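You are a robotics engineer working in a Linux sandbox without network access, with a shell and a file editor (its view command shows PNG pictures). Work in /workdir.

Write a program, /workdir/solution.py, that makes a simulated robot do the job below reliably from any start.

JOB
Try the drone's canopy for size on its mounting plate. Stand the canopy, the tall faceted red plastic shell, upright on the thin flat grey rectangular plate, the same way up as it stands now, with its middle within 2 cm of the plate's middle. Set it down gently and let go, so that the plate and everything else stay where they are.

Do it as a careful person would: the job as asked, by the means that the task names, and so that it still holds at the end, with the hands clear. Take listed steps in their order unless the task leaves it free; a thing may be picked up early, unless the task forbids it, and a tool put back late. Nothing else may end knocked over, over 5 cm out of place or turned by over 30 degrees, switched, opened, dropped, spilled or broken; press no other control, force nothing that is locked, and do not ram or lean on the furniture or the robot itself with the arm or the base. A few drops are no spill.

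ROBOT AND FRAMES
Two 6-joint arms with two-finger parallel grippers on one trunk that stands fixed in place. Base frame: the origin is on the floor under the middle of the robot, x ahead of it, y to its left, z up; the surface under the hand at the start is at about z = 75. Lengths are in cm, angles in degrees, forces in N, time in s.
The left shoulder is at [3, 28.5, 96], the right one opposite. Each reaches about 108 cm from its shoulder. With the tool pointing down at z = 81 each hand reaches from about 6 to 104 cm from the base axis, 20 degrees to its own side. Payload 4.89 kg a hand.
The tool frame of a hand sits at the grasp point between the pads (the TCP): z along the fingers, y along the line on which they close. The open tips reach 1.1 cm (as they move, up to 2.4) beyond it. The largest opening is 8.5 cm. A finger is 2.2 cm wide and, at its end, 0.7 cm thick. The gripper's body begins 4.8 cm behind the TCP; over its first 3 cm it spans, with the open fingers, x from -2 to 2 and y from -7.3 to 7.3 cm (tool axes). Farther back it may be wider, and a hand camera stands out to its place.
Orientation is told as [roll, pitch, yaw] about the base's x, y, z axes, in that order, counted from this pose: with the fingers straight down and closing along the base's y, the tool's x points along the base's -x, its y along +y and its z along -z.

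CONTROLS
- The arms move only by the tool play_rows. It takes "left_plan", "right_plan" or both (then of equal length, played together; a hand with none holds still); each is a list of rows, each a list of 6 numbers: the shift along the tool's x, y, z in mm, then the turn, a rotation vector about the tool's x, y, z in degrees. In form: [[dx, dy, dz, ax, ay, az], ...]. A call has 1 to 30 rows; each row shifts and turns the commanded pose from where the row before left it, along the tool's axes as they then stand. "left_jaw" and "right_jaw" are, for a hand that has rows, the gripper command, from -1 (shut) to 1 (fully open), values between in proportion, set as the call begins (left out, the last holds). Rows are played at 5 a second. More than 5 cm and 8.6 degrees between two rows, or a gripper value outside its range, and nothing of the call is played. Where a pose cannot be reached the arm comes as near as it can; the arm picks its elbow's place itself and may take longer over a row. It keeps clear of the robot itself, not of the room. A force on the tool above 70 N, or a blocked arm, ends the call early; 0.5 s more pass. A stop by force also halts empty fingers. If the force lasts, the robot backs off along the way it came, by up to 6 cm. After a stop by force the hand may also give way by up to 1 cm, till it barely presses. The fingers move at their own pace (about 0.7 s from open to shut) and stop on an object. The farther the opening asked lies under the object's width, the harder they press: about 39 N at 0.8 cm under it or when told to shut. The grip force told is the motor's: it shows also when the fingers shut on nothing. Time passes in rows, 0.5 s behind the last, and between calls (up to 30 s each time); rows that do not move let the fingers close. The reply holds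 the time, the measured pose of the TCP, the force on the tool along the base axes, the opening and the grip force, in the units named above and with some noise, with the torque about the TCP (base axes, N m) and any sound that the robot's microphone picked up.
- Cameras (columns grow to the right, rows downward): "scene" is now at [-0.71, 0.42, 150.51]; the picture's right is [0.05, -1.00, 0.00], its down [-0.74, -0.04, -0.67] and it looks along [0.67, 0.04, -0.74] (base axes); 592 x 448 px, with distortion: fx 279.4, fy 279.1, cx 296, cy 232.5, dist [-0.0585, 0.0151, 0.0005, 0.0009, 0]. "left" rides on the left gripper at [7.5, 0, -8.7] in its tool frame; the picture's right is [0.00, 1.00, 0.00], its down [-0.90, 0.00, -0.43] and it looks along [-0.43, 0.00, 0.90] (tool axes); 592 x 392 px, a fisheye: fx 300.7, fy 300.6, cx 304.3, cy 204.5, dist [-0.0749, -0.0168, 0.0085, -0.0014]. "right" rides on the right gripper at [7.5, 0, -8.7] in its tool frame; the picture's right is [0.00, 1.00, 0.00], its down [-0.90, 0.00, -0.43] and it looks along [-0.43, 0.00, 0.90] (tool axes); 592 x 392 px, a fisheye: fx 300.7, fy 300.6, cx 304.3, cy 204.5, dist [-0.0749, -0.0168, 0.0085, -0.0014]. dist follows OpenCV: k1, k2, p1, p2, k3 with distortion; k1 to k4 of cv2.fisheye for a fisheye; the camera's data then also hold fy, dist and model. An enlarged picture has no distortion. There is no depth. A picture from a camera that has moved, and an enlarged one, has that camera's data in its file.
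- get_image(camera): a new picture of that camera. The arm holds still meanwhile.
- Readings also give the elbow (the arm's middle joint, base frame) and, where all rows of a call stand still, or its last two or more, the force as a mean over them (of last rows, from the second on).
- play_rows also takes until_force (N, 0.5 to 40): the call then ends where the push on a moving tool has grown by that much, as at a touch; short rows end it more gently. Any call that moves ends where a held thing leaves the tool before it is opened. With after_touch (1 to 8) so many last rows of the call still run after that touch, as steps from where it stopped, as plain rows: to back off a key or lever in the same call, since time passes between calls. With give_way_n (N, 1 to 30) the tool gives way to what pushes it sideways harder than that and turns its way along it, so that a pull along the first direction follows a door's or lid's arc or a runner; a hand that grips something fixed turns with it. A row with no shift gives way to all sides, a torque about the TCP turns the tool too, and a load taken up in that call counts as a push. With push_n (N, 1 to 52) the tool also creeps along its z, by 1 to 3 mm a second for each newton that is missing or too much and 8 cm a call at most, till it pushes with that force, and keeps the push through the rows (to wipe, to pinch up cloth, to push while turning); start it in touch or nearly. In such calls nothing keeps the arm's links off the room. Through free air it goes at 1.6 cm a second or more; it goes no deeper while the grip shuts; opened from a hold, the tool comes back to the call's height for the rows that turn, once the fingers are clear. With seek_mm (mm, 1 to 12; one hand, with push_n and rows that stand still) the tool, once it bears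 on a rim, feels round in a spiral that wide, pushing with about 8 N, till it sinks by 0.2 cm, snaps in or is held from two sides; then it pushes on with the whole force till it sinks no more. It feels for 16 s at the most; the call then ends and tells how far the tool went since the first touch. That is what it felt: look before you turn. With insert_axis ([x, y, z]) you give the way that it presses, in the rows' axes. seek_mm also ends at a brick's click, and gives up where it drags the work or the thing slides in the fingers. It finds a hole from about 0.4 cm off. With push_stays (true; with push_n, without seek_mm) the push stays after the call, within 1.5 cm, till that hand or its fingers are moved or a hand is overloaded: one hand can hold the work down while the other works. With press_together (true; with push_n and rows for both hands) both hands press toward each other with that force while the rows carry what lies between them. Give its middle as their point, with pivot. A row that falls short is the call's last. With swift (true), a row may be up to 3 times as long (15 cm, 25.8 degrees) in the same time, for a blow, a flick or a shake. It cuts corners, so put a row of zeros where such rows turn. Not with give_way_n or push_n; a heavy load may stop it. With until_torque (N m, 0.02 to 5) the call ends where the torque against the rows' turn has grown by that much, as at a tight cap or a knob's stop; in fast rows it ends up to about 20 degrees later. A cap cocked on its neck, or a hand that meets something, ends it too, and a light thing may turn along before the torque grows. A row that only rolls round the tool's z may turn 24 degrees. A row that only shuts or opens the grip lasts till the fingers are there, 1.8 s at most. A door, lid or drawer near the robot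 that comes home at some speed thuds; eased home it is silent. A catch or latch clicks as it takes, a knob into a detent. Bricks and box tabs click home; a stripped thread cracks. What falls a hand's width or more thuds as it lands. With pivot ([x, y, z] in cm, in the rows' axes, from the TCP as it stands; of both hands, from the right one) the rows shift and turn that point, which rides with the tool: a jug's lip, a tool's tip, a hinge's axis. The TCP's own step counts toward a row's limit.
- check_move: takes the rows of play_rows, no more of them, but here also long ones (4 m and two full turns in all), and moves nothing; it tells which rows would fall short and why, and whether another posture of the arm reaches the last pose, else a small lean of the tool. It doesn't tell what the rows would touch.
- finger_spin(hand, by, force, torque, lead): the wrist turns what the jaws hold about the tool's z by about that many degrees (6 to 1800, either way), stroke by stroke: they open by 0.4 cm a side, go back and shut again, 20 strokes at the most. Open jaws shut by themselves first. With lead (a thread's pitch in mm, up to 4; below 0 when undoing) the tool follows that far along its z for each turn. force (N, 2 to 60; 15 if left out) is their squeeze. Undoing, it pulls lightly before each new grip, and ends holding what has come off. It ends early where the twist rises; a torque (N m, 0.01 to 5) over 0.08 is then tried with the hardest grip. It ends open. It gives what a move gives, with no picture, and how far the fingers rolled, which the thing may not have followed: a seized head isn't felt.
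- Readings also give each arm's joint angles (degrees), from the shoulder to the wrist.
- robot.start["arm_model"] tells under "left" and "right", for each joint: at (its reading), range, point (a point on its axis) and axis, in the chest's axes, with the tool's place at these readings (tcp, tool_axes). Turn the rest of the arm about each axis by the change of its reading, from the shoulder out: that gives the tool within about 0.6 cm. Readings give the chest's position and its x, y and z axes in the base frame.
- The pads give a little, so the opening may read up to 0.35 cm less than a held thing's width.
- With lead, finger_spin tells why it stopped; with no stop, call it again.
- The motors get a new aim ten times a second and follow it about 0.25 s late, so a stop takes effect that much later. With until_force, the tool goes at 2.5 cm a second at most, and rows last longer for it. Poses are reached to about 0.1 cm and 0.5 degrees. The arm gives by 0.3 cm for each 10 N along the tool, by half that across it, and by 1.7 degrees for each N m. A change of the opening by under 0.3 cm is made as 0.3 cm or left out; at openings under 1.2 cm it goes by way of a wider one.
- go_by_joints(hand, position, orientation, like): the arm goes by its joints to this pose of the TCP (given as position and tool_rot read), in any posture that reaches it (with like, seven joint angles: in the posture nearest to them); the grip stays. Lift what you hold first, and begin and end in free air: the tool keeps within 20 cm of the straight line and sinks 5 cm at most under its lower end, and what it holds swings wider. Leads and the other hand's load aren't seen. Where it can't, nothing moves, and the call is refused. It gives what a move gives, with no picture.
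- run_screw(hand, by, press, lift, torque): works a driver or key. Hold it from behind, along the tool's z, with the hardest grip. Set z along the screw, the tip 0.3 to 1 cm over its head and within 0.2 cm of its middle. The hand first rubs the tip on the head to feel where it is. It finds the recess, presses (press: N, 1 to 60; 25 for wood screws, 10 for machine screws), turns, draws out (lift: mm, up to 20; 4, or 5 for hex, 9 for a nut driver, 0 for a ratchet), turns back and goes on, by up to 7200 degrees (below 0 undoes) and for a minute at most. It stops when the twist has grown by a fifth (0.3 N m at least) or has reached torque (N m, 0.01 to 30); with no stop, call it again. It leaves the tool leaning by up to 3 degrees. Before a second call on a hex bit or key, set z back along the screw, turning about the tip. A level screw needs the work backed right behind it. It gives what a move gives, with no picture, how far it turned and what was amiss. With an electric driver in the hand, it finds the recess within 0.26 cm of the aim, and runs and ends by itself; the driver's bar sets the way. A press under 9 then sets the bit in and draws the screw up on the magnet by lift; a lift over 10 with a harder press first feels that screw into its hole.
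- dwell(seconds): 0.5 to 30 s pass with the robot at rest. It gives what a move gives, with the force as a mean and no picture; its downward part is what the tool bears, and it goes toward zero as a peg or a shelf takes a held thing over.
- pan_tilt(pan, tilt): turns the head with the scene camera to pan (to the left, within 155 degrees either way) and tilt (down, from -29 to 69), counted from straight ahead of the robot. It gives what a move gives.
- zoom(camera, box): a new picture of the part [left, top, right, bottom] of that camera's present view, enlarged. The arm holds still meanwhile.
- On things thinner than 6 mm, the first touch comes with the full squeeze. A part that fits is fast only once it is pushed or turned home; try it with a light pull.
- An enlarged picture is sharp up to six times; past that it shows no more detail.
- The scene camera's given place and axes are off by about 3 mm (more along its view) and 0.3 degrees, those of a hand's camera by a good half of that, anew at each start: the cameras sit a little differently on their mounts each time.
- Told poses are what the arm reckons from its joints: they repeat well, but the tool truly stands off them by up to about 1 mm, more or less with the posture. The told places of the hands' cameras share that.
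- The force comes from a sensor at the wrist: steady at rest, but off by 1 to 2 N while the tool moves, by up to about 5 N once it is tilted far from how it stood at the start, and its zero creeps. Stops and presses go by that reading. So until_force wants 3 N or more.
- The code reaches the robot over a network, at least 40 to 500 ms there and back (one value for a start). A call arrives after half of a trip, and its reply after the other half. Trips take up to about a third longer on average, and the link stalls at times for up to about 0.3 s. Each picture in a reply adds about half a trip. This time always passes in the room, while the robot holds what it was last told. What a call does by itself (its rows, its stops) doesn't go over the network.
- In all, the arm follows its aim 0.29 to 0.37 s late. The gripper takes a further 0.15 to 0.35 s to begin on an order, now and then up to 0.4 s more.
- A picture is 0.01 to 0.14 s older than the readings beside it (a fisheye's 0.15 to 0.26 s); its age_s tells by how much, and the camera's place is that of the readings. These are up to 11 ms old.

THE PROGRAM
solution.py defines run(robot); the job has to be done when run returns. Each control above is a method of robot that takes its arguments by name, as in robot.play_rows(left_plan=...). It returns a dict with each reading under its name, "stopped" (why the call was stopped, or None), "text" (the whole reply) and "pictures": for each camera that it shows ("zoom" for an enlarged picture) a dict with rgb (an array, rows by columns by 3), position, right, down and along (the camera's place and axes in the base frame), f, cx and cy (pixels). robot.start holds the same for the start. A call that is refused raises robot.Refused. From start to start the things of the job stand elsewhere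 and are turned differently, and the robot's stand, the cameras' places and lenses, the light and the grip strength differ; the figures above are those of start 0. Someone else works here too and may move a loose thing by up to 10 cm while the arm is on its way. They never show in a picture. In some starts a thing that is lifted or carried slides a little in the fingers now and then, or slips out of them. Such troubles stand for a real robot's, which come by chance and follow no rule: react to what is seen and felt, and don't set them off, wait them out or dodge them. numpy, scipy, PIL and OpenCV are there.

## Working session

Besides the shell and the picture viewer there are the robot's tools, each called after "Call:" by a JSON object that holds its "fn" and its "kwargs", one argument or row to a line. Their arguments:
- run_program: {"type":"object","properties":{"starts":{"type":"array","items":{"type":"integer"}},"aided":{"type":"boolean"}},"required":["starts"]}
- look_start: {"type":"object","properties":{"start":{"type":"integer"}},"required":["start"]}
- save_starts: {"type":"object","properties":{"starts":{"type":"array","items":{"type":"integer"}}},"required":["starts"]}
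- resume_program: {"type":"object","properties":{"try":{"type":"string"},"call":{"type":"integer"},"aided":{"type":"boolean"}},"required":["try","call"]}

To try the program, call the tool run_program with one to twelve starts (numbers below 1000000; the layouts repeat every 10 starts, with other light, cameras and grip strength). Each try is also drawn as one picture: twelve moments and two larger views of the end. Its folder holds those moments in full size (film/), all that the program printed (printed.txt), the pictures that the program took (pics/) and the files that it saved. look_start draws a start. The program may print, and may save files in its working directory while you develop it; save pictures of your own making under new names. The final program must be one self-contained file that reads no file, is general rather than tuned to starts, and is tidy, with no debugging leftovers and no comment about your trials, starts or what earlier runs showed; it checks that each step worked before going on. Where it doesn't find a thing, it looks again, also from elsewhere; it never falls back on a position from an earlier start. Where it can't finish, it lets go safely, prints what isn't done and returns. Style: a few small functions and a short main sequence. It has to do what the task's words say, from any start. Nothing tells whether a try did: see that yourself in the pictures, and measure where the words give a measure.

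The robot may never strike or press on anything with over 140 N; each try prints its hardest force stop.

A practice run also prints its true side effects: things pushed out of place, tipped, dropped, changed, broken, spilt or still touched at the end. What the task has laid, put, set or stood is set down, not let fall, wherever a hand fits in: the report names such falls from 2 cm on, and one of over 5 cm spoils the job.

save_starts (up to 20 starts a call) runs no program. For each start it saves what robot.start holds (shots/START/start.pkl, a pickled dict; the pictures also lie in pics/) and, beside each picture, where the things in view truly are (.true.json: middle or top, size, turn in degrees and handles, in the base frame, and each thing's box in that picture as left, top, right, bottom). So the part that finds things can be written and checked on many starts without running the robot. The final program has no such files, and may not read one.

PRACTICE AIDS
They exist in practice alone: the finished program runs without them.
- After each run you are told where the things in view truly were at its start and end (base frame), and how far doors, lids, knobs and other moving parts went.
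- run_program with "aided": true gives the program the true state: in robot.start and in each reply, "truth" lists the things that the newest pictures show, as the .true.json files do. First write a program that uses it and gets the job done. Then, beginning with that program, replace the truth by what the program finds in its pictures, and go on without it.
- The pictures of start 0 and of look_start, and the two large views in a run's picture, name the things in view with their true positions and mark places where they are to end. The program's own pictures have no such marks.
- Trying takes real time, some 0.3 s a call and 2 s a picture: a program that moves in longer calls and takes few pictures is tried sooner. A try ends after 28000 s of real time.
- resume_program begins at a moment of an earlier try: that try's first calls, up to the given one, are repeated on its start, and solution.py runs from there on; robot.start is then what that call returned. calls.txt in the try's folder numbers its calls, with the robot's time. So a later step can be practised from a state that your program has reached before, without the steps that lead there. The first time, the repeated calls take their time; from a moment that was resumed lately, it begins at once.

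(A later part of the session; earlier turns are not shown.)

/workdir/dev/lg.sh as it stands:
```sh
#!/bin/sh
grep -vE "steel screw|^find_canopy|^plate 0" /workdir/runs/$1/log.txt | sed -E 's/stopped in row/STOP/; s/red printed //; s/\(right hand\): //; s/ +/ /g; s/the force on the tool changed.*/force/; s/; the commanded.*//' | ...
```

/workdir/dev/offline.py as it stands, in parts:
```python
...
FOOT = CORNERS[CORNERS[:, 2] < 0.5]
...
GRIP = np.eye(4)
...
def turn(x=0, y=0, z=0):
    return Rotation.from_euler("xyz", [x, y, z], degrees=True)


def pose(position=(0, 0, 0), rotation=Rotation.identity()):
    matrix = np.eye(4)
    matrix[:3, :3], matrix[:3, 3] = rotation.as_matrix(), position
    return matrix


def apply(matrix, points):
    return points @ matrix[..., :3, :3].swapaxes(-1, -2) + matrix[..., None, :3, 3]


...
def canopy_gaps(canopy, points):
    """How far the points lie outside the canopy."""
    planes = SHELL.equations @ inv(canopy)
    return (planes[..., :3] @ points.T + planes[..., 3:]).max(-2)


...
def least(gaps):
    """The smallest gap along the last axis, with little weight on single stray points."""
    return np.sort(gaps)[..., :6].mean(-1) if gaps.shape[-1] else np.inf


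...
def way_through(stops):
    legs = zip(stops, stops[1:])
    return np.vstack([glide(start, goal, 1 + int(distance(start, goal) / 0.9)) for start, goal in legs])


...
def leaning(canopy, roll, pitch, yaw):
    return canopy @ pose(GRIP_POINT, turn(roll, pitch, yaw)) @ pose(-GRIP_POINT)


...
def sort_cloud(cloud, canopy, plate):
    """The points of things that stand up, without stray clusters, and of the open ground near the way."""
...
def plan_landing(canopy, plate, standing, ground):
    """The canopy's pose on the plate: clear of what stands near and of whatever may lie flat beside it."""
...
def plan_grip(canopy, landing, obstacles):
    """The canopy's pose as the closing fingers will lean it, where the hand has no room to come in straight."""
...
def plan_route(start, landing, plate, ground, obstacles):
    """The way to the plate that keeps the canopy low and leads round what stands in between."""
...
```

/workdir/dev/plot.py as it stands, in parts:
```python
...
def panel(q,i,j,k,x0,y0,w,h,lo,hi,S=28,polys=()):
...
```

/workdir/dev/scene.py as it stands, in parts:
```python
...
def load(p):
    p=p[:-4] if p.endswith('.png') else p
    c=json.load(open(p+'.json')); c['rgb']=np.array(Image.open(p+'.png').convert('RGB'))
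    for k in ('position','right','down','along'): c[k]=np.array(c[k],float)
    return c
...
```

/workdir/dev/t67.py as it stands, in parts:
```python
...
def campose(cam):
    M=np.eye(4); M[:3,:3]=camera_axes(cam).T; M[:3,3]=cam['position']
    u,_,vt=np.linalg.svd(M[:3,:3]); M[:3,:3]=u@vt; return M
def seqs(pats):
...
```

View /tmp/m.png

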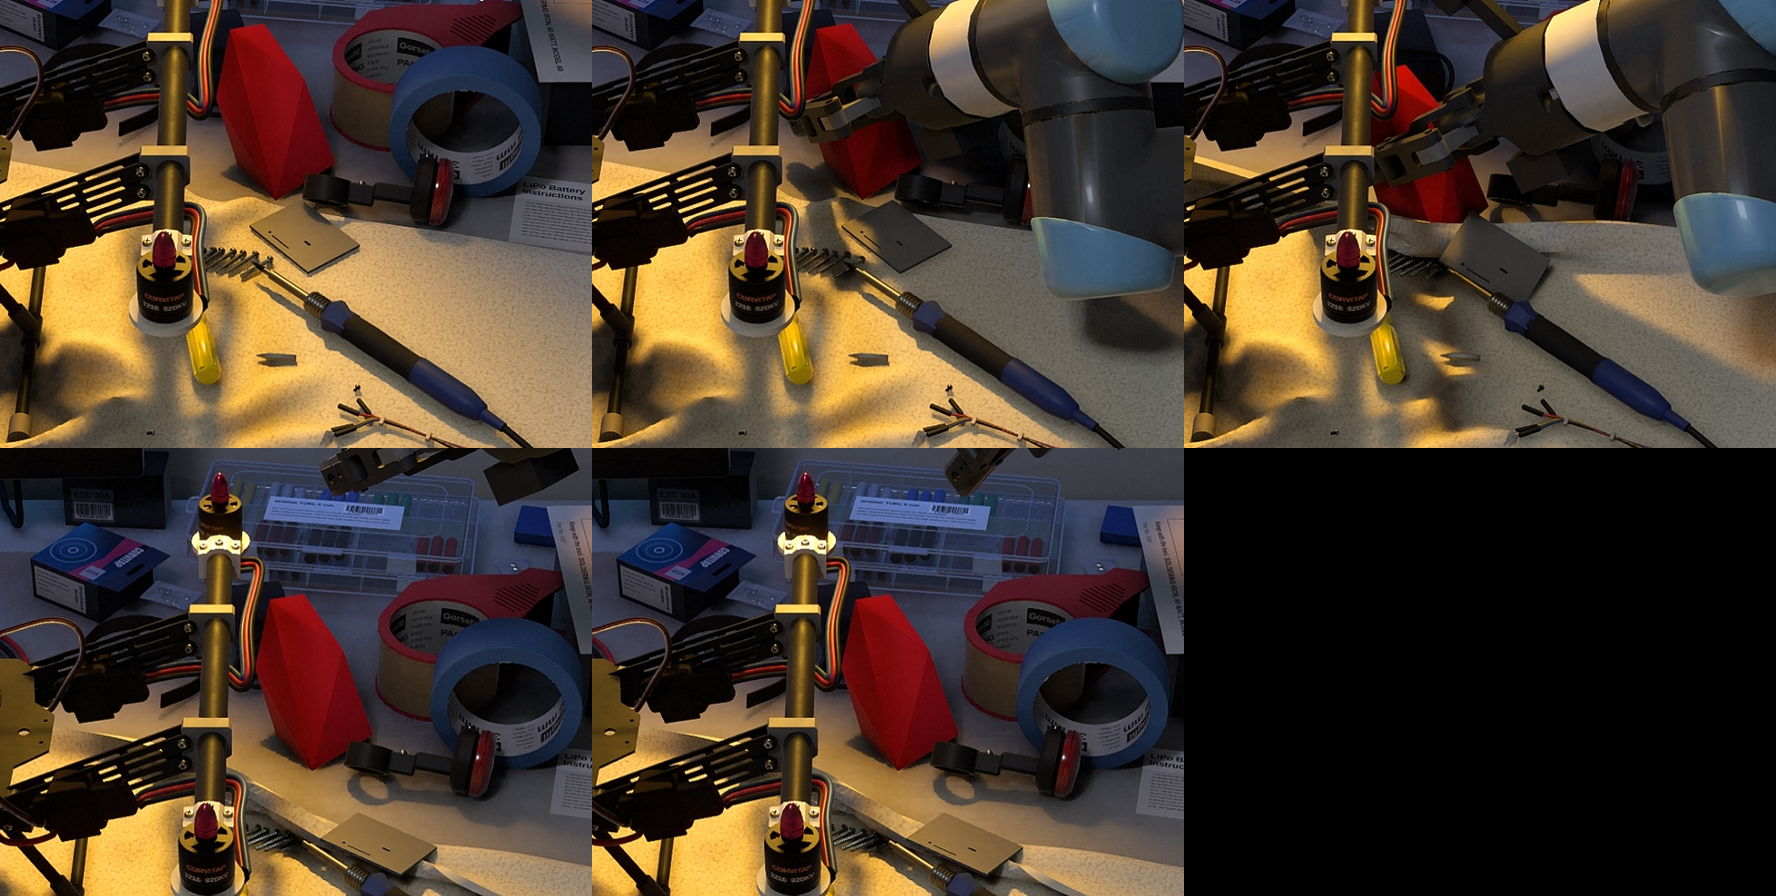

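```bash
cd /workdir/dev; cat scene.py; cat plot.py; cat t61.py; sed -n 1,40p t63.py
```

```text
import sys,glob,json,time,os; sys.path.insert(0,'/workdir/dev')
from offline import *
from PIL import Image
def load(p):
    p=p[:-4] if p.endswith('.png') else p
    c=json.load(open(p+'.json')); c['rgb']=np.array(Image.open(p+'.png').convert('RGB'))
    for k in ('position','right','down','along'): c[k]=np.array(c[k],float)
    return c
def surveycams(run):
    cams=[load(p) for p in sorted(glob.glob(f'/workdir/runs/{run}/pics/*_right.png'))[1:12]]
    return [c for c in cams if c['position'][2]>108 and c['position'][0]>60][:7]
def make(run):
    cams=surveycams(run); c=find_canopy(cams); p=find_plate(cams,c[:3,3]); cl=edge_cloud(cams,c)
    np.savez(f'/tmp/s_{run}.npz',c=c,p=p,cl=cl); print(run,len(cams),len(cl))
if __name__=='__main__':
    for r in sys.argv[1:]: make(r)
import cv2, numpy as np
def panel(q,i,j,k,x0,y0,w,h,lo,hi,S=28,polys=()):
    img=np.full((int(h*S),int(w*S),3),255,np.uint8)
    f=lambda p:(int((p[i]-x0)*S),int((y0+h-p[j])*S))
    for x in range(int(x0),int(x0+w)+1):
        if x%2==0: cv2.line(img,(int((x-x0)*S),0),(int((x-x0)*S),9999),(225,)*3); cv2.putText(img,str(x),(int((x-x0)*S),12),0,.35,(0,0,0))
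    for y in range(int(y0),int(y0+h)+1):
        if y%2==0: cv2.line(img,(0,int((y0+h-y)*S)),(9999,int((y0+h-y)*S)),(225,)*3); cv2.putText(img,str(y),(0,int((y0+h-y)*S)),0,.35,(0,0,0))
    q=q[np.argsort(q[:,k])]
    col=cv2.applyColorMap(np.uint8(np.clip((q[:,k]-lo)/(hi-lo),0,1)*255)[:,None],cv2.COLORMAP_TURBO)[:,0]
    for p,c in zip(q,col): cv2.circle(img,f(p),2,c.tolist(),-1)
    for P in polys: cv2.polylines(img,[np.int32([f(p) for p in P])],True,(0,0,255),1)
    return img
import offline as O
from offline import *
import glob,sys,time
np.set_printoptions(linewidth=220,suppress=True,legacy='1.25',precision=2)
deep,tl,gap=map(float,sys.argv[1:4])
gp=np.array([1.6,-.25,4.8])+deep*np.array([.8,0,-.6])
O.GRIP_POINT[:]=gp; O.GRIP[:3]=np.c_[Rotation.from_euler("xy", [180, -tl], degrees=True).as_matrix(), gp]; O.OPEN_GAP=gap
log=[]
O.NOTE=lambda *a,**k:log.append(' '.join(map(O._fmt,a if a[0]=='grip' else a[1:4]+a[7:])))
for f in sorted(glob.glob('/tmp/s_0*.npz'))[::int(sys.argv[4])]:
    d=np.load(f); c=d['c']; p=d['p']; log.clear(); t=time.time()
    standing, ground = sort_cloud(d['cl'], c, p)
    l, obs = plan_landing(c, p, standing, ground), cKDTree(standing)
    try:
        start=plan_grip(c,l,obs); plan_route(start,l,p,ground,obs)
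    except Trouble as e: log.append(str(e))
    print(f[7:-4].replace('start',''),' | '.join(log),round(time.time()-t))
from scene import *
T=[np.array(eval(l)) for l in open('/workdir/runs/021_start0/printed.txt') if l.startswith('[[')]
z=[load(p) for p in sorted(glob.glob('/workdir/runs/021_start0/pics/*zoom*.png'))]
ims=[]
for cam,t in zip(z,(T[0],T[0],T[1])):
    im=cam['rgb'].copy(); c=apply(t,np.array([7.5,0,-8.7]))[0]; px=project(cam,c); r=2.4*cam['f']/norm(c-cam['position'])
    cv2.circle(im,tuple(np.int32(px)),int(r),(255,0,255),1)
    for ax,col in zip(np.eye(3),((255,0,0),(0,255,0),(0,0,255))):
        cv2.line(im,tuple(np.int32(px)),tuple(np.int32(project(cam,c+t[:3,:3]@ax))),col,1)
    ims.append(cv2.resize(im,(450,342)))
Image.fromarray(np.hstack(ims)).save('/tmp/m.png')
```

```bash
cd /workdir/dev; python scene.py 026_start137 026_start138 026_start139 026_start141 026_start144 026_start146 | grep start; cat > t70.py <<'E'
import offline as O
from offline import *
from plot import panel
from PIL import Image
import cv2,sys
O.NOTE=lambda *a,**k:None
np.set_printoptions(linewidth=220,suppress=True,legacy='1.25',precision=2)
ims=[]
for r,off in (('026_start141',(5,5)),('026_start137',(5,5)),('026_start139',(0,0))):
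    d=np.load(f'/tmp/s_{r}.npz'); c=d['c']; p=d['p']
    standing, ground = sort_cloud(d['cl'], c, p)
    l, obs = plan_landing(c, p, standing, ground), cKDTree(standing)
    start=plan_grip(c,l,obs); route=plan_route(start,l,p,ground,obs)
    way=way_through(route); feet=apply(way,FOOT)
    print(r,'plate',p[:3,3],'canopy',c[:3,3]); print(feet[:8,:,2].T)
    print('gap to ground',np.array([least(canopy_gaps(w,ground)) for w in way]))
    pl=apply(p,np.array([[3,2.2,0],[3,-2.2,0],[-3,-2.2,0],[-3,2.2,0]]))
    q=np.vstack([ground,standing[standing[:,2]<79]])
    im=panel(q,0,1,2,82+off[0],-16+off[1],19,17,74.8,77.3,S=32,polys=[pl,feet[0]]+[np.vstack([feet[:,k],feet[::-1,k]]) for k in (0,1)])
    ims.append(im)
cv2.imwrite('/tmp/m.png',np.hstack(ims))
E
python t70.py
```

```text
026_start137 7 27481
026_start138 7 21451
026_start139 7 26618
026_start141 7 23031
026_start144 7 20251
026_start146 7 22603
026_start141 plate [92.81 -5.27 76.15] canopy [101.26  -3.45  75.2 ]
[[75.7  75.96 76.22 76.49 76.75 77.01 77.27 77.27]
 [75.72 75.82 75.92 76.02 76.11 76.21 76.3  76.3 ]
 [75.8  75.91 76.02 76.13 76.24 76.35 76.46 76.46]
 [75.68 75.91 76.15 76.39 76.63 76.88 77.12 77.12]]
gap to ground [0.74 0.4  0.1  0.16 0.29 0.41 0.51 0.51 0.46 0.46 0.46 0.48 0.51 0.51 0.51 0.56 0.56 0.63 0.68 0.68 0.72 0.69 0.66 0.7  1.21 1.36]
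026_start137 plate [92.73 -4.95 75.85] canopy [101.1   -3.2   75.07]
[[75.55 75.81 76.06 76.32 76.57 76.83 77.08 77.08]
 [75.54 75.63 75.72 75.82 75.91 76.   76.09 76.09]
 [75.61 75.66 75.71 75.76 75.81 75.86 75.92 75.92]
 [75.52 75.7  75.88 76.06 76.24 76.43 76.61 76.61]]
gap to ground [0.81 0.44 0.11 0.16 0.23 0.36 0.45 0.45 0.46 0.46 0.46 0.47 0.5  0.5  0.53 0.56 0.56 0.5  0.65 0.65 0.82 0.75 0.62 0.8  1.06]
026_start139 plate [ 87.8  -10.06  75.7 ] canopy [96.16 -8.3  75.01]
[[75.46 75.73 75.99 76.25 76.51 76.78 77.04 77.04]
 [75.48 75.58 75.68 75.78 75.88 75.98 76.07 76.07]
 [75.58 75.69 75.8  75.9  76.01 76.12 76.23 76.23]
 [75.46 75.7  75.94 76.17 76.41 76.65 76.89 76.89]]
gap to ground [ 0.78  0.45 -0.02  0.15  0.21  0.37  0.48  0.48  0.45  0.46  0.46  0.46  0.49  0.49  0.52  0.55  0.55  0.52  0.6   0.6   0.72  0.72  0.56  0.76  0.87]
```

View /tmp/m.png

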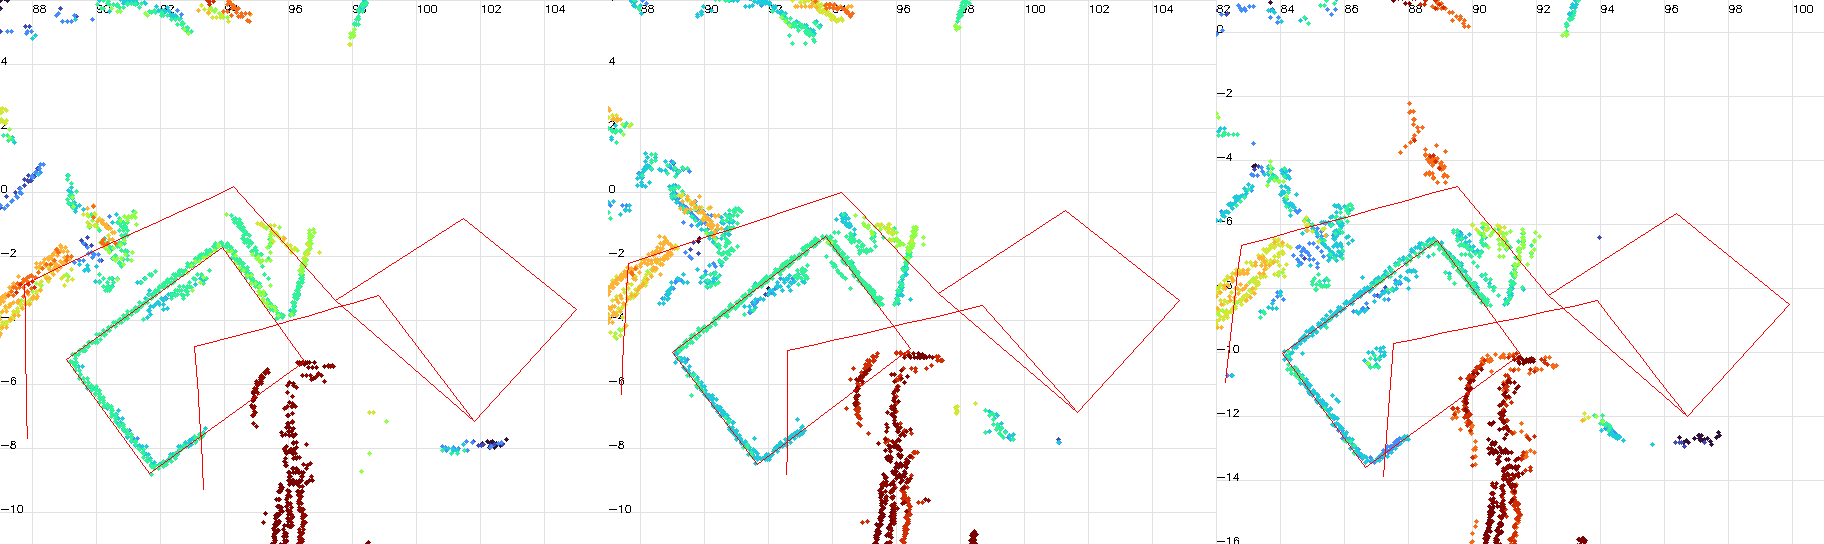

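```bash
cd /workdir; grep -h "STOP" runs/0{17,18,20,22,24,25,26}_*/log.txt | sed -E 's/.*STOP [0-9]* //' | sort | uniq -c; grep -n "blocked" runs/*/log.txt | cut -c1-220; sed -n 52,54p runs/026_start141/calls.txt; for r in runs/0{17,18,20,22,24,25,26}_*; do grep ^glimpse $r/log.txt | awk '{printf "%s ",$2}'; echo -n "| "; done; echo; for r in runs/0{15,17,18,20,22,24,25,26}_*; do grep ^route $r/log.txt | head -1| sed -E 's/.*off \[[^]]*\] ([0-9.]+).*/\1/' | tr '\n' ' '; done; dev/lg.sh 026_start140 1,50 | grep -v ^gain
```

```text
runs/026_start141/log.txt:72:  53 t 112.10 [93.56, -3.28, 80.81] F [2.4, -1.1, 3.0] gap 4.76 29.20 stopped in row 14 (right hand): the arm was blocked (forearm on something o
52 108.8 s play_rows
53 112.1 s play_rows
54 112.3 s get_image
0.98 0.94 0.92 | 0.98 0.95 0.90 | 0.98 0.96 0.95 | 0.97 0.90 0.86 | 0.98 0.94 0.93 | 0.98 0.91 0.82 | 0.98 0.94 0.98 0.97 0.97 | 0.98 0.90 0.85 | 0.98 0.94 0.80 | 0.98 0.91 0.97 | 0.97 0.93 0.93 | 0.97 0.93 0.97 | 0.98 0.96 0.92 | 0.98 0.94 0.97 | 0.98 0.93 0.96 | 0.98 0.92 0.83 | 0.97 0.96 0.93 | 0.97 0.93 0.92 | 0.97 0.89 0.95 | 0.98 0.91 0.96 | 0.98 0.94 0.87 | 0.98 0.97 | 0.97 0.88 0.93 | 0.98 0.94 0.97 | 0.97 0.90 | 0.97 0.91 0.94 | 0.98 0.91 0.89 | 0.98 0.96 0.89 | 0.98 0.98 0.98 0.97 0.85 | 0.98 0.98 0.95 0.77 | 0.98 0.98 0.98 0.98 0.95 | 0.97 0.97 0.98 0.97 0.90 | 0.98 0.92 0.97 | 0.98 0.94 0.96 | 0.98 0.95 0.96 | 0.97 0.91 0.88 | 0.97 0.97 0.93 | 0.98 0.93 0.96 | 0.98 0.95 0.93 | 0.97 0.95 0.95 | 0.97 0.97 0.95 | 0.98 0.98 0.92 | 0.98 0.98 0.94 | 0.97 0.94 0.95 | 0.98 0.97 0.94 | 0.97 0.95 0.98 0.98 0.94 | 0.98 0.97 0.55 | 0.98 0.96 0.94 | 0.98 0.95 0.91 | 0.97 0.96 0.95 | 0.97 0.94 0.97 | 0.97 0.94 0.96 | 
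54.99 59.54 54.82 54.94 55.11 54.73 55.11 54.88 55.32 55.36 54.70 54.79 54.60 54.86 54.93 54.82 55.14 55.07 54.72 54.75 74.71 54.65 54.42 55.13 54.69 54.92 54.95 54.77 54.88 54.66 55.09 54.97 54.66 54.83 54.73 54.80 54.89 55.14 54.86 55.33 54.95 54.68 55.01 54.75 54.57 55.06 54.61 54.88 54.78 49.93 54.46 54.75 59.96 54.93 54.56 55.09 69.56 54.74 54.61 59.60 54.54 55.01 stands_on [ 7.84 -3.5 -0.6 ] 8.59 0.54
glimpse 0.97 [ 88.13 -10.97 75.7 ]
grip (0, 0, 0) -0.24 0.58
route 70.45 (0.45, 3.5, 10, 4, 0) [(0.14, 1.01)] off [-1.1 -0.18] 55.09 [0.8 0.88 1.15 1.42 1.71 1.67 1.55]
 24 t 91.80 [92.68, -12.09, 85.08] F [1.5, -0.4, 2.4] gap 6.12 0.10 
track 0.96 [96.11 -8.42 75.1 ] [ 0.1 0.5 45.2] 0.05
 26 t 97.00 [97.46, -7.43, 79.97] F [1.7, -0.3, 2.6] gap 6.12 0.10 
track 0.93 [96.14 -8.46 75.1 ] [ 0.1 0.5 45.4] 0.10
 28 t 100.40 [97.45, -7.43, 79.96] F [1.2, -0.7, 2.6] gap 5.30 0.00 
 29 t 103.70 [98.31, -6.52, 79.03] F [1.2, -0.7, 2.4] gap 5.30 0.00 
 30 t 106.40 [98.35, -6.55, 79.09] F [1.3, -0.7, 5.2] gap 4.76 22.80 
 truth 30 canopy [96.2, -8.2, 79.7] -91.00 1
glimpse 0.95 [ 88.35 -10.93 75.7 ]
track 0.91 [96.12 -8.36 75.17] [-0.4 1.1 44.4] 0.14
 34 t 109.90 [98.34, -6.57, 79.78] F [1.5, -0.7, 2.1] gap 4.76 22.50 
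 truth 34 canopy [96.2, -8.2, 80.4] -91.00 1
track 0.89 [96.25 -8.27 75.84] [-0.9 -0.3 44.1] 0.18
stop 0 0.00
 36 t 113.90 [95.86, -3.5, 80.18] F [1.3, -1.1, 2.2] gap 4.76 22.40 
 truth 36 canopy [93.9, -5.3, 81.0] -90.00 10
track 0.90 [93.02 -5.15 76.57] [ 9.2 4.9 46.4] 0.12
stop 1 0.00
 38 t 117.60 [94.11, -3.71, 80.39] F [1.2, -0.9, 2.5] gap 4.49 22.20 
 truth 38 canopy [91.8, -5.3, 80.1] -92.00 6
 39 t 120.00 [94.11, -3.71, 80.4] F [1.3, -0.8, 2.7] gap 4.49 22.30 
track 0.98 [91.15 -5.44 75.62] [ 4.4 5.6 43.7] 1.38
 41 t 122.60 [94.29, -3.6, 81.79] F [0.9, -1.1, 2.1] gap 4.49 22.60 
 truth 41 canopy [92.0, -5.2, 81.5] -92.00 6
track 0.97 [91.47 -5.19 76.92] [ 4.4 4.4 43.2] 0.25
stop 2 1.38
 43 t 124.60 [94.27, -3.59, 81.77] F [0.9, -1.1, 2.0] gap 4.49 22.50 
track 0.87 [91.47 -5.2 76.85] [ 4. 4.4 43.2] 0.23
stop 2 1.38
 45 t 127.40 [96.13, -3.46, 81.5] F [0.8, -0.3, 2.1] gap 4.49 22.20 
 truth 45 canopy [93.8, -5.0, 81.2] -94.00 6
track 0.95 [93.24 -5. 76.68] [ 4.3 4.2 41.7] 0.16
stop 1 1.38
 47 t 131.30 [98.34, -6.47, 81.2] F [1.0, -0.5, 2.3] gap 4.49 21.80 
 truth 47 canopy [96.1, -7.9, 80.6] -96.00 5
track 0.95 [96.25 -8.29 76.13] [-5.2 -0.2 39.9] 0.21
```

```bash
cd /workdir; ls runs/026_start141/film; grep -n "def " dev/lib.py; python - <<'E'
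from PIL import Image
import glob
f=sorted(glob.glob('runs/026_start141/film/*'))
a=Image.open(f[3]); b=Image.open(f[4]); print(a.size)
w,h=a.size
box=(int(w*.42),int(h*.25),int(w*.92),int(h*.8))
W=Image.new('RGB',(1700,700)); W.paste(a.crop(box).resize((850,700),Image.LANCZOS),(0,0)); W.paste(b.crop(box).resize((850,700),Image.LANCZOS),(850,0)); W.save('/tmp/m.png')
E
```

```text
00_0s.png
01_28s.png
02_68s.png
03_99s.png
04_120s.png
05_147s.png
06_177s.png
07_206s.png
08_233s.png
09_295s.png
10_338s.png
11_364s.png
5:def tool_R(rpy): return Rot.from_euler('xyz',rpy,degrees=True).as_matrix()@R0
6:def load(path):
9:def axes(c): return np.array([c['right'],c['down'],c['along']],float)
10:def K(c): return np.array([[c['f'],0,c['cx']],[0,c.get('fy',c['f']),c['cy']],[0,0,1.]])
11:def project(c,P):
23:def rays(c,px):
28:def on_z(c,px,z):
30:def tri(obs):
35:def fk(m,q,chest=np.array([0,0,96.])):
44:def ik(m,p,R,q0=None):
47:    def f(x):
51:def aim(az,tilt,roll=0):
(640, 400)
```

View /tmp/m.png

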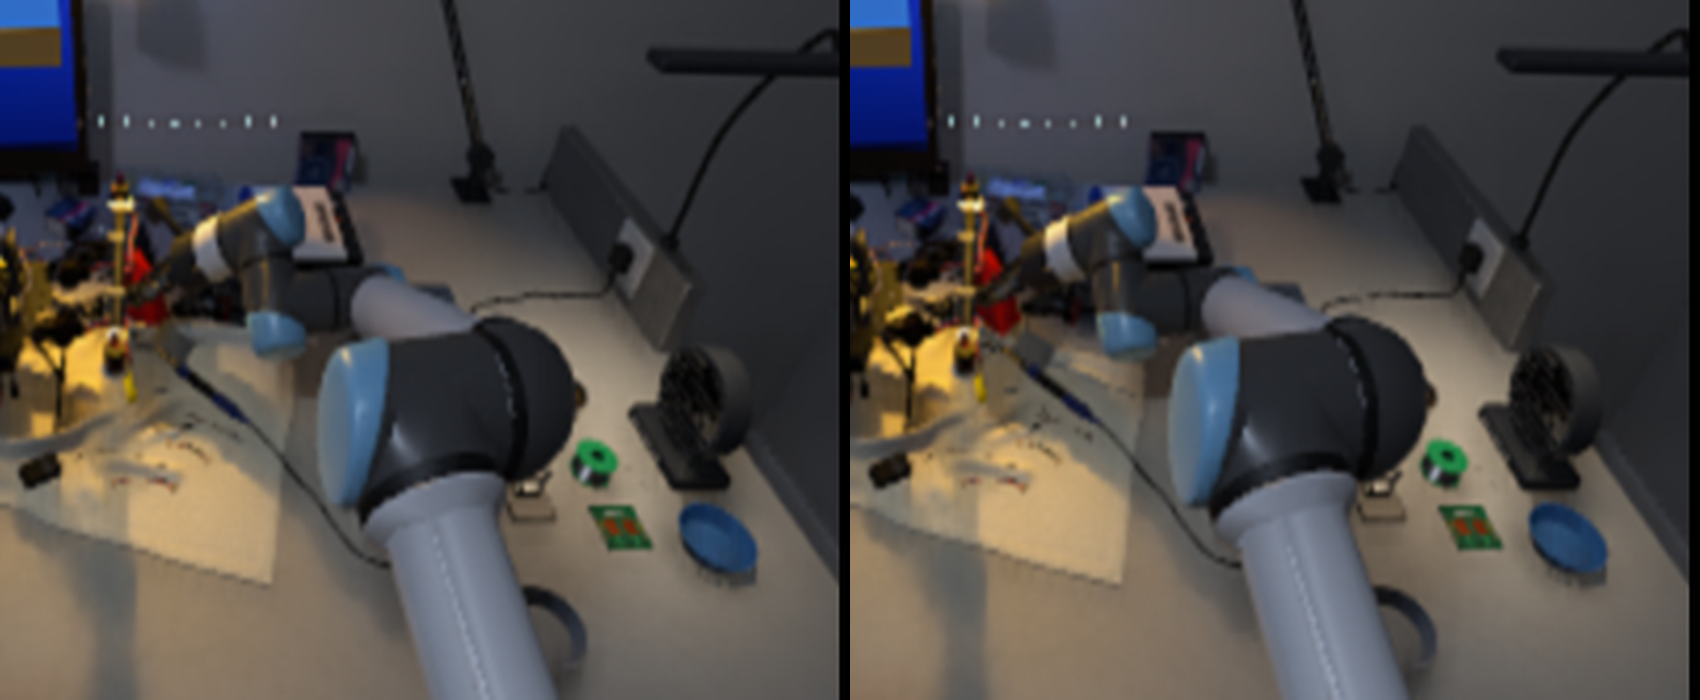

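```bash
cd /workdir; sed -n 33,56p dev/lib.py; python - <<'E'
import json,glob,pickle
seen=set()
for f in sorted(glob.glob('shots/[0369]/pics/*.true.json')+glob.glob('shots/[0369]/*.true.json')+glob.glob('start0/pics/*.true.json')):
    d=json.load(open(f)); d=d if isinstance(d,list) else d.get('things',d)
    for t in d:
        c=t.get('centre') or t.get('middle')
        if c and c[1]<-20 and t['name'] not in seen: seen.add(t['name']); print({k:v for k,v in t.items() if k in('name','centre','size','yaw')})
s=pickle.load(open('shots/0/start.pkl','rb')); print(s['arm_model']['right'])
E
```

```text
        d=rays(c,[px])[0]; M=np.eye(3)-np.outer(d,d); A+=M; b+=M@c['position']; L.append((M,c['position']))
    p=np.linalg.solve(A,b); return p,[round(float(np.linalg.norm(M@(p-o))),2) for M,o in L]
def fk(m,q,chest=np.array([0,0,96.])):
    R=np.eye(3); t=np.zeros(3); pts=[]
    for i in range(7):
        p=np.array(m['point'][i]); pts.append(R@p+t+chest)
        a=np.array(m['axis'][i])
        if not a.any(): continue
        Ri=Rot.from_rotvec(a/np.linalg.norm(a)*np.radians(q[i]-m['at'][i])).as_matrix()
        t=R@(p-Ri@p)+t; R=R@Ri
    return R@np.array(m['tcp'])+t+chest, R@np.array(m['tool_axes']).T, np.array(pts)
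def ik(m,p,R,q0=None):
    from scipy.optimize import least_squares
    idx=[0,1,3,4,5,6]; q=np.array(m['at'] if q0 is None else q0,float); rg=np.array(m['range'])[idx]
    def f(x):
        q[idx]=x; a,b,_=fk(m,q); return np.r_[a-p,Rot.from_matrix(b@R.T).as_rotvec()*50]
    s=least_squares(f,np.clip(q[idx],rg[:,0]+.1,rg[:,1]-.1),bounds=(rg[:,0],rg[:,1])); q[idx]=s.x
    return q.round(1),np.linalg.norm(s.fun)
def aim(az,tilt,roll=0):
    return (Rot.from_euler('z',az,degrees=True)*Rot.from_euler('y',-tilt,degrees=True)).as_matrix()@R0@Rot.from_euler('z',roll,degrees=True).as_matrix()
{'name': 'iron cord', 'centre': [60.0, -36.3, 75.4]}
{'name': 'soldering station power button', 'centre': [75.7, -51.2, 81.4]}
{'name': 'temperature dial', 'centre': [74.9, -50.4, 77.6]}
{'name': 'soldering station', 'centre': [81.6, -48.0, 79.4], 'size': [11.5, 13.2, 8.8], 'yaw': -90.0}
{'at': [-9.02, 16.2, 0.0, 98.6, 114.82, 90.01, -9.02], 'range': [[-170.0, 170.0], [-95.0, 112.0], [0.0, 0.0], [2.0, 164.0], [-66.0, 273.0], [-170.0, 170.0], [-175.0, 175.0]], 'point': [[6.0, -42.0, 0.0], [8.16, -28.37, 0.0], [8.16, -28.37, 0.0], [17.82, -43.17, 40.81], [52.97, -48.75, 24.37], [54.96, -36.2, 24.37], [64.84, -37.77, 14.37]], 'axis': [[0.0, 0.0, 1.0], [0.1567, 0.9876, 0.0], [0.0, 0.0, 0.0], [0.1567, 0.9876, 0.0], [-0.1567, -0.9876, 0.0], [-0.9876, 0.1567, -0.0003], [0.0003, -0.0002, -1.0]], 'slides': [False, False, False, False, False, False, False], 'tcp': [64.84, -37.77, 0.17], 'tool_axes': [[-1.0, 0.0, -0.0003], [0.0, 1.0, -0.0002], [0.0003, -0.0002, -1.0]]}
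```

```bash
cd /workdir/dev; cat > t71.py <<'E'
import pickle,lib
from offline import *
np.set_printoptions(linewidth=220,suppress=True,legacy='1.25',precision=1)
m=pickle.load(open('../shots/0/start.pkl','rb'))['arm_model']['right']
def boxgap(p,off): 
    d=abs(p-(np.array([81.6,-48,79.4])+off))-np.array([6.6,5.75,4.4]); return norm(np.maximum(d,0),axis=-1)
for name,off in (('L0',[0,0,0]),('L1',[5,5,0]),('L2',[0,5,0])):
  for h,z,rp in [(45,75.8,(0,0)),(50,75.8,(0,0)),(55,75.8,(0,0)),(60,75.8,(0,0)),(65,75.8,(0,0)),(70,75.8,(0,0)),(70,75.,(0,0)),(55,76.8,(10,0)),(55,76.8,(10,4)),(65,76.8,(10,0))]:
    c=leaning(pose(np.array([86.9,-10.5,z])+off,turn(z=h)),*rp,0); T=c@GRIP
    q,e=lib.ik(m,T[:3,3],T[:3,:3],[-10,45,0,60,180,150,170]); 
    if e>.1: q,e=lib.ik(m,T[:3,3],T[:3,:3],[-10,45,0,60,200,120,-100])
    pts=lib.fk(m,q)[2]
    fore=np.linspace(pts[3],pts[4],20); w=np.linspace(pts[4],pts[5],5)
    print(name,h,z,rp,'e %.2f'%e,q,'w1',pts[4],'w2',pts[5],'gap fore %.1f wrist %.1f'%(boxgap(fore,off).min(),boxgap(w,off).min()))
E
python t71.py; grep -h "joint" ../runs/007_start0/log.txt | tail -2 | cut -c1-250
```

```text
L0 45 75.8 (0, 0) e 0.00 [  5.1  61.8   0.   75.9 183.2  59.2 153.3] w1 [ 69.5 -35.6  87.1] w2 [ 68.4 -23.   87.1] gap fore 9.2 wrist 9.2
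L0 50 75.8 (0, 0) e 0.00 [  4.2  61.9   0.   74.9 179.6  55.1 148.3] w1 [ 70.1 -36.6  87.4] w2 [ 69.2 -23.9  87.4] gap fore 8.3 wrist 8.3
L0 55 75.8 (0, 0) e 0.00 [  3.5  62.    0.   73.8 175.3  51.3 142.9] w1 [ 70.7 -37.3  87.8] w2 [ 69.9 -24.7  87.8] gap fore 7.7 wrist 7.7
L0 60 75.8 (0, 0) e 0.00 [  2.9  62.1   0.   72.5 170.3  47.9 137. ] w1 [ 71.4 -38.   88.4] w2 [ 70.7 -25.3  88.4] gap fore 7.2 wrist 7.2
L0 65 75.8 (0, 0) e 0.00 [  2.3  62.2   0.   71.  164.5  44.8 130.6] w1 [ 72.1 -38.6  89. ] w2 [ 71.6 -25.9  89. ] gap fore 7.0 wrist 7.0
L0 70 75.8 (0, 0) e 0.00 [  1.9  62.3   0.   69.2 157.8  42.2 123.7] w1 [ 72.9 -39.1  89.8] w2 [ 72.5 -26.4  89.8] gap fore 7.1 wrist 7.1
L0 70 75.0 (0, 0) e 0.00 [  1.9  63.    0.   69.  158.3  42.2 123.7] w1 [ 72.9 -39.1  89.1] w2 [ 72.5 -26.4  89.1] gap fore 6.5 wrist 6.5
L0 55 76.8 (10, 0) e 0.00 [  2.3  61.6   0.   71.5 167.2  45.7 146.5] w1 [ 71.9 -38.7  89.4] w2 [ 71.4 -26.   89.4] gap fore 7.4 wrist 7.4
L0 55 76.8 (10, 4) e 0.00 [  2.9  60.3   0.   70.8 161.7  48.7 144.9] w1 [ 72.3 -37.9  91.3] w2 [ 71.7 -25.2  91.3] gap fore 9.0 wrist 9.0
L0 65 76.8 (10, 0) e 0.00 [  1.4  61.9   0.   67.8 153.6  40.4 132.6] w1 [ 73.6 -39.6  91. ] w2 [ 73.3 -26.9  91. ] gap fore 7.8 wrist 7.8
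L1 45 75.8 (0, 0) e 0.00 [  8.5  68.9   0.   59.5 175.2  61.6 156. ] w1 [ 75.5 -30.9  86.9] w2 [ 73.6 -18.3  86.9] gap fore 8.4 wrist 8.4
L1 50 75.8 (0, 0) e 0.00 [  7.7  69.1   0.   58.4 172.   57.5 151.3] w1 [ 76.1 -31.8  87.3] w2 [ 74.4 -19.2  87.3] gap fore 7.6 wrist 7.6
L1 55 75.8 (0, 0) e 0.00 [  6.9  69.5   0.   57.  168.   53.6 146.2] w1 [ 76.7 -32.7  87.6] w2 [ 75.2 -20.1  87.6] gap fore 6.7 wrist 6.7
L1 60 75.8 (0, 0) e 0.00 [  6.3  69.8   0.   55.4 163.3  49.9 140.7] w1 [ 77.4 -33.4  88.1] w2 [ 76.  -20.8  88.1] gap fore 6.3 wrist 6.3
L1 65 75.8 (0, 0) e 0.00 [  5.7  70.2   0.   53.5 157.8  46.6 134.6] w1 [ 78.2 -34.1  88.6] w2 [ 76.9 -21.4  88.6] gap fore 6.1 wrist 6.1
L1 70 75.8 (0, 0) e 0.00 [  5.3  70.6   0.   51.3 151.5  43.8 128.1] w1 [ 79.  -34.5  89.4] w2 [ 77.8 -21.9  89.4] gap fore 6.3 wrist 6.3
L1 70 75.0 (0, 0) e 0.00 [  5.3  71.4   0.   51.1 152.   43.8 128.1] w1 [ 79.  -34.5  88.5] w2 [ 77.8 -21.9  88.5] gap fore 5.5 wrist 5.5
L1 55 76.8 (10, 0) e 0.00 [  5.7  69.5   0.   54.2 160.5  47.7 150.4] w1 [ 78.  -34.1  89.1] w2 [ 76.7 -21.5  89.1] gap fore 6.5 wrist 6.5
L1 55 76.8 (10, 4) e 0.00 [  6.3  68.5   0.   53.3 154.8  50.5 148.7] w1 [ 78.3 -33.3  90.9] w2 [ 76.9 -20.7  90.9] gap fore 8.3 wrist 8.3
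L1 65 76.8 (10, 0) e 0.00 [  4.8  70.6   0.   49.6 147.5  41.9 137.2] w1 [ 79.7 -35.1  90.4] w2 [ 78.6 -22.5  90.4] gap fore 6.9 wrist 6.9
L2 45 75.8 (0, 0) e 0.00 [  9.1  63.6   0.   71.8 182.5  62.  156.4] w1 [ 70.7 -30.9  87. ] w2 [ 68.6 -18.4  87. ] gap fore 8.3 wrist 8.3
L2 50 75.8 (0, 0) e 0.00 [  8.2  63.8   0.   70.9 179.3  57.8 151.7] w1 [ 71.2 -31.9  87.2] w2 [ 69.4 -19.3  87.2] gap fore 7.4 wrist 7.4
L2 55 75.8 (0, 0) e 0.00 [  7.4  63.9   0.   69.8 175.5  53.9 146.6] w1 [ 71.9 -32.7  87.6] w2 [ 70.2 -20.1  87.6] gap fore 6.7 wrist 6.7
L2 60 75.8 (0, 0) e 0.00 [  6.7  64.1   0.   68.5 171.   50.2 141.1] w1 [ 72.5 -33.5  88. ] w2 [ 71.1 -20.9  88. ] gap fore 6.2 wrist 6.2
L2 65 75.8 (0, 0) e 0.00 [  6.1  64.2   0.   67.  165.7  46.9 135.1] w1 [ 73.3 -34.1  88.7] w2 [ 72.  -21.5  88.7] gap fore 6.0 wrist 6.0
L2 70 75.8 (0, 0) e 0.00 [  5.6  64.4   0.   65.3 159.6  43.9 128.5] w1 [ 74.1 -34.6  89.3] w2 [ 72.9 -22.   89.3] gap fore 6.2 wrist 6.2
L2 70 75.0 (0, 0) e 0.00 [  5.6  65.2   0.   65.1 160.1  43.9 128.5] w1 [ 74.1 -34.6  88.5] w2 [ 72.8 -22.   88.5] gap fore 5.4 wrist 5.4
L2 55 76.8 (10, 0) e 0.00 [  6.1  63.6   0.   67.6 168.2  47.9 150.8] w1 [ 73.1 -34.1  89.1] w2 [ 71.8 -21.5  89.1] gap fore 6.4 wrist 6.4
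L2 55 76.8 (10, 4) e 0.00 [  6.7  62.4   0.   66.9 162.5  50.7 149.1] w1 [ 73.5 -33.4  90.9] w2 [ 72.  -20.8  90.9] gap fore 8.2 wrist 8.2
L2 65 76.8 (10, 0) e 0.00 [  5.1  64.1   0.   64.  155.7  42.  137.7] w1 [ 74.7 -35.2  90.4] w2 [ 73.6 -22.5  90.4] gap fore 6.9 wrist 6.9grep: ../runs/007_start0/log.txt: No such file or directory
```

```bash
cd /workdir/dev; cat > t72.py <<'E'
import pickle,lib,sys
from t67 import *
np.set_printoptions(linewidth=220,suppress=True,legacy='1.25',precision=1)
m=pickle.load(open('../shots/0/start.pkl','rb'))['arm_model']['right']
mount=np.eye(4); mount[:3,:3]=np.array([[0,1,0],[-.9,0,-.43],[-.43,0,.9]]).T/np.array([1,.9975,.9975]); mount[:3,3]=[7.5,0,-8.7]
def boxgap(p,off): 
    d=abs(p-(np.array([81.6,-48,79.4])+off))-np.array([6.6,5.75,4.4]); return norm(np.maximum(d,0),axis=-1)
for s in seqs(sys.argv[1:]):
    n=int(s['run'].split('start')[1])%10; off=[5,5,0] if n in(1,4,7) else [0,5,0] if n in (2,5,8) else [0,0,0]
    g=[]
    for f,*_ in s['frames']:
        c=json.load(open(f[:-3]+'json')); T=campose(c)@inv(mount)
        q,e=lib.ik(m,T[:3,3],T[:3,:3],[5,65,0,60,170,50,145]); pts=lib.fk(m,q)[2]
        g.append(boxgap(np.linspace(pts[3],pts[4],20),off).min())
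    print(s['run'],off,np.array(g),'tilt %.1f'%np.degrees(np.arccos(-T[2,2])))
E
python t72.py '020_*' '024_*' '025_*' '026_*'
```

```text
020_start125 [0, 5, 0] [ 8.4  9.5 12.  11.5 11.2 10.8 10.9 10.9  8.9  7.9] tilt 52.5
020_start126 [0, 0, 0] [ 8.8  9.8 12.1 11.8 11.5 11.1 11.3 11.4  9.7  8.6] tilt 53.2
020_start127 [5, 5, 0] [ 8.7  9.5 11.6 11.5 11.2 10.5 10.7 10.9  8.6  7.6] tilt 53.1
020_start128 [0, 5, 0] [ 8.6  9.3 12.1 11.4 10.9 10.8 11.  10.8  8.6  7.3] tilt 53.5
020_start129 [0, 0, 0] [ 9.  10.2 12.5 12.  11.5 11.4 11.7 11.9  9.7  8.7] tilt 53.7
020_start130 [0, 0, 0] [9.  9.8] tilt 52.8
020_start131 [5, 5, 0] [ 8.4  9.2 11.7 11.4 10.9 11.  11.  10.9  8.7  7.3] tilt 54.4
020_start132 [0, 5, 0] [ 8.5  9.5 12.  11.7 11.3 10.9 11.2 10.9  8.5  7.9] tilt 51.7
020_start133 [0, 0, 0] [8.9 9.8] tilt 52.9
020_start134 [5, 5, 0] [ 8.6  9.7 12.4 11.9 11.2 11.2 11.2 11.4  9.3  7.5] tilt 54.0
020_start135 [0, 5, 0] [ 8.7  9.9 12.7 12.2 11.6 11.5 11.5 11.6  9.4  7.5] tilt 54.2
020_start136 [0, 0, 0] [ 9.3 10.3 12.6 12.3 11.6 11.6 11.6 11.8 10.3  9. ] tilt 53.5
024_start115 [0, 5, 0] [ 9.   9.2 11.6 11.1 10.9 10.8 10.7 10.6  8.6  6.7] tilt 54.6
024_start116 [0, 0, 0] [ 8.8  9.2 12.2 11.9 11.1 11.3 11.2 10.8  8.5  7.5] tilt 54.9
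024_start117 [5, 5, 0] [ 9.1  9.3 11.6 11.4 11.3 11.  10.9 10.8  8.   6.8] tilt 54.3
024_start120 [0, 0, 0] [ 8.9  9.3 12.2 12.  11.2 11.7 11.9 11.6 13.1 13.  12.7 12.5 12.9 12.4 12.5 12.5 13.1 12.4] tilt 48.8
024_start120 [0, 0, 0] [11.4 12.  11.6 11.2 11.1 12.4 12.3 12.7 12.3 12.5 12.8 11.7] tilt 49.3
024_start120 [0, 0, 0] [13.2 13.8 12.1 11.6 10.8 10.8 10.9 10.7  8.6  7.4] tilt 53.4
024_start133 [0, 0, 0] [ 9.3  9.4 12.8 11.6 11.7 11.5 11.2 11.3  8.5 11.6  9.7  6.3] tilt 58.0
025_start104 [5, 5, 0] [ 8.6  8.7 11.2 11.7 11.2 11.  10.7 10.8 10.4  7.9  5.3] tilt 56.7
025_start105 [0, 5, 0] [ 8.9  8.8 11.5 11.9 11.7 11.5 11.3 11.  10.8 10.8  8.5  8.5  7.1] tilt 51.6
025_start105 [0, 5, 0] [ 7.2  7.4  9.2  9.4  9.6  9.7  9.7 10.1  8.8  7.7] tilt 53.7
025_start120 [0, 0, 0] [ 9.4  9.5 12.4 12.4 12.2 12.1 12.2 11.9 11.7  9.5  6.6] tilt 55.7
025_start13 [0, 0, 0] [ 9.1  9.4 12.3 11.6 11.4 11.5 11.2 11.4  8.9  8. ] tilt 53.0
025_start130 [0, 0, 0] [ 9.5  9.6 11.9 11.6 11.4 11.2 11.2 11.2  8.9  7.9] tilt 52.8
026_start137 [5, 5, 0] [ 9.   9.  11.3 10.7 10.6 10.7 10.3 10.5  7.4  6.6] tilt 52.2
026_start138 [0, 5, 0] [ 8.7  9.1 11.4 11.1 11.1 10.7 10.7 10.8  7.9  6.9] tilt 53.3
026_start139 [0, 0, 0] [ 9.1  9.2 10.3 10.1  9.5  9.3  9.5  9.4  8.6  7.6] tilt 53.6
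026_start140 [0, 0, 0] [ 9.2  9.4 11.5 11.5 12.5 12.3 12.2 10.2] tilt 52.6
026_start140 [0, 0, 0] [10.  10.2 11.  10.2 10.   9.3  9.3  9.4  8.7  6.8] tilt 54.6
026_start141 [5, 5, 0] [ 8.8  8.8 10.2  9.4  9.   8.9  8.9  8.8  7.4  6.4  7.3  8.7  8.8  9.   9.5 10.2  8.9] tilt 52.4
026_start142 [0, 5, 0] [ 9.1  8.6 11.4 11.  10.7 10.5 10.7 10.7 10.6  8.   5.9] tilt 55.7
026_start143 [0, 0, 0] [ 9.   9.1 11.3 11.2 11.  11.1 11.1 10.9  9.2  7.9] tilt 54.4
026_start144 [5, 5, 0] [ 9.   9.1 11.9 11.5 11.5 11.2 11.1 11.   7.7  6.2] tilt 54.6
026_start145 [0, 5, 0] [ 8.8  9.2 11.8 11.2 10.9 10.6 11.  10.4  7.9  7.1] tilt 53.2
026_start146 [0, 0, 0] [ 8.7  9.1 11.1 10.6 10.2  9.8  9.9 10.   9.3  8. ] tilt 54.3
```

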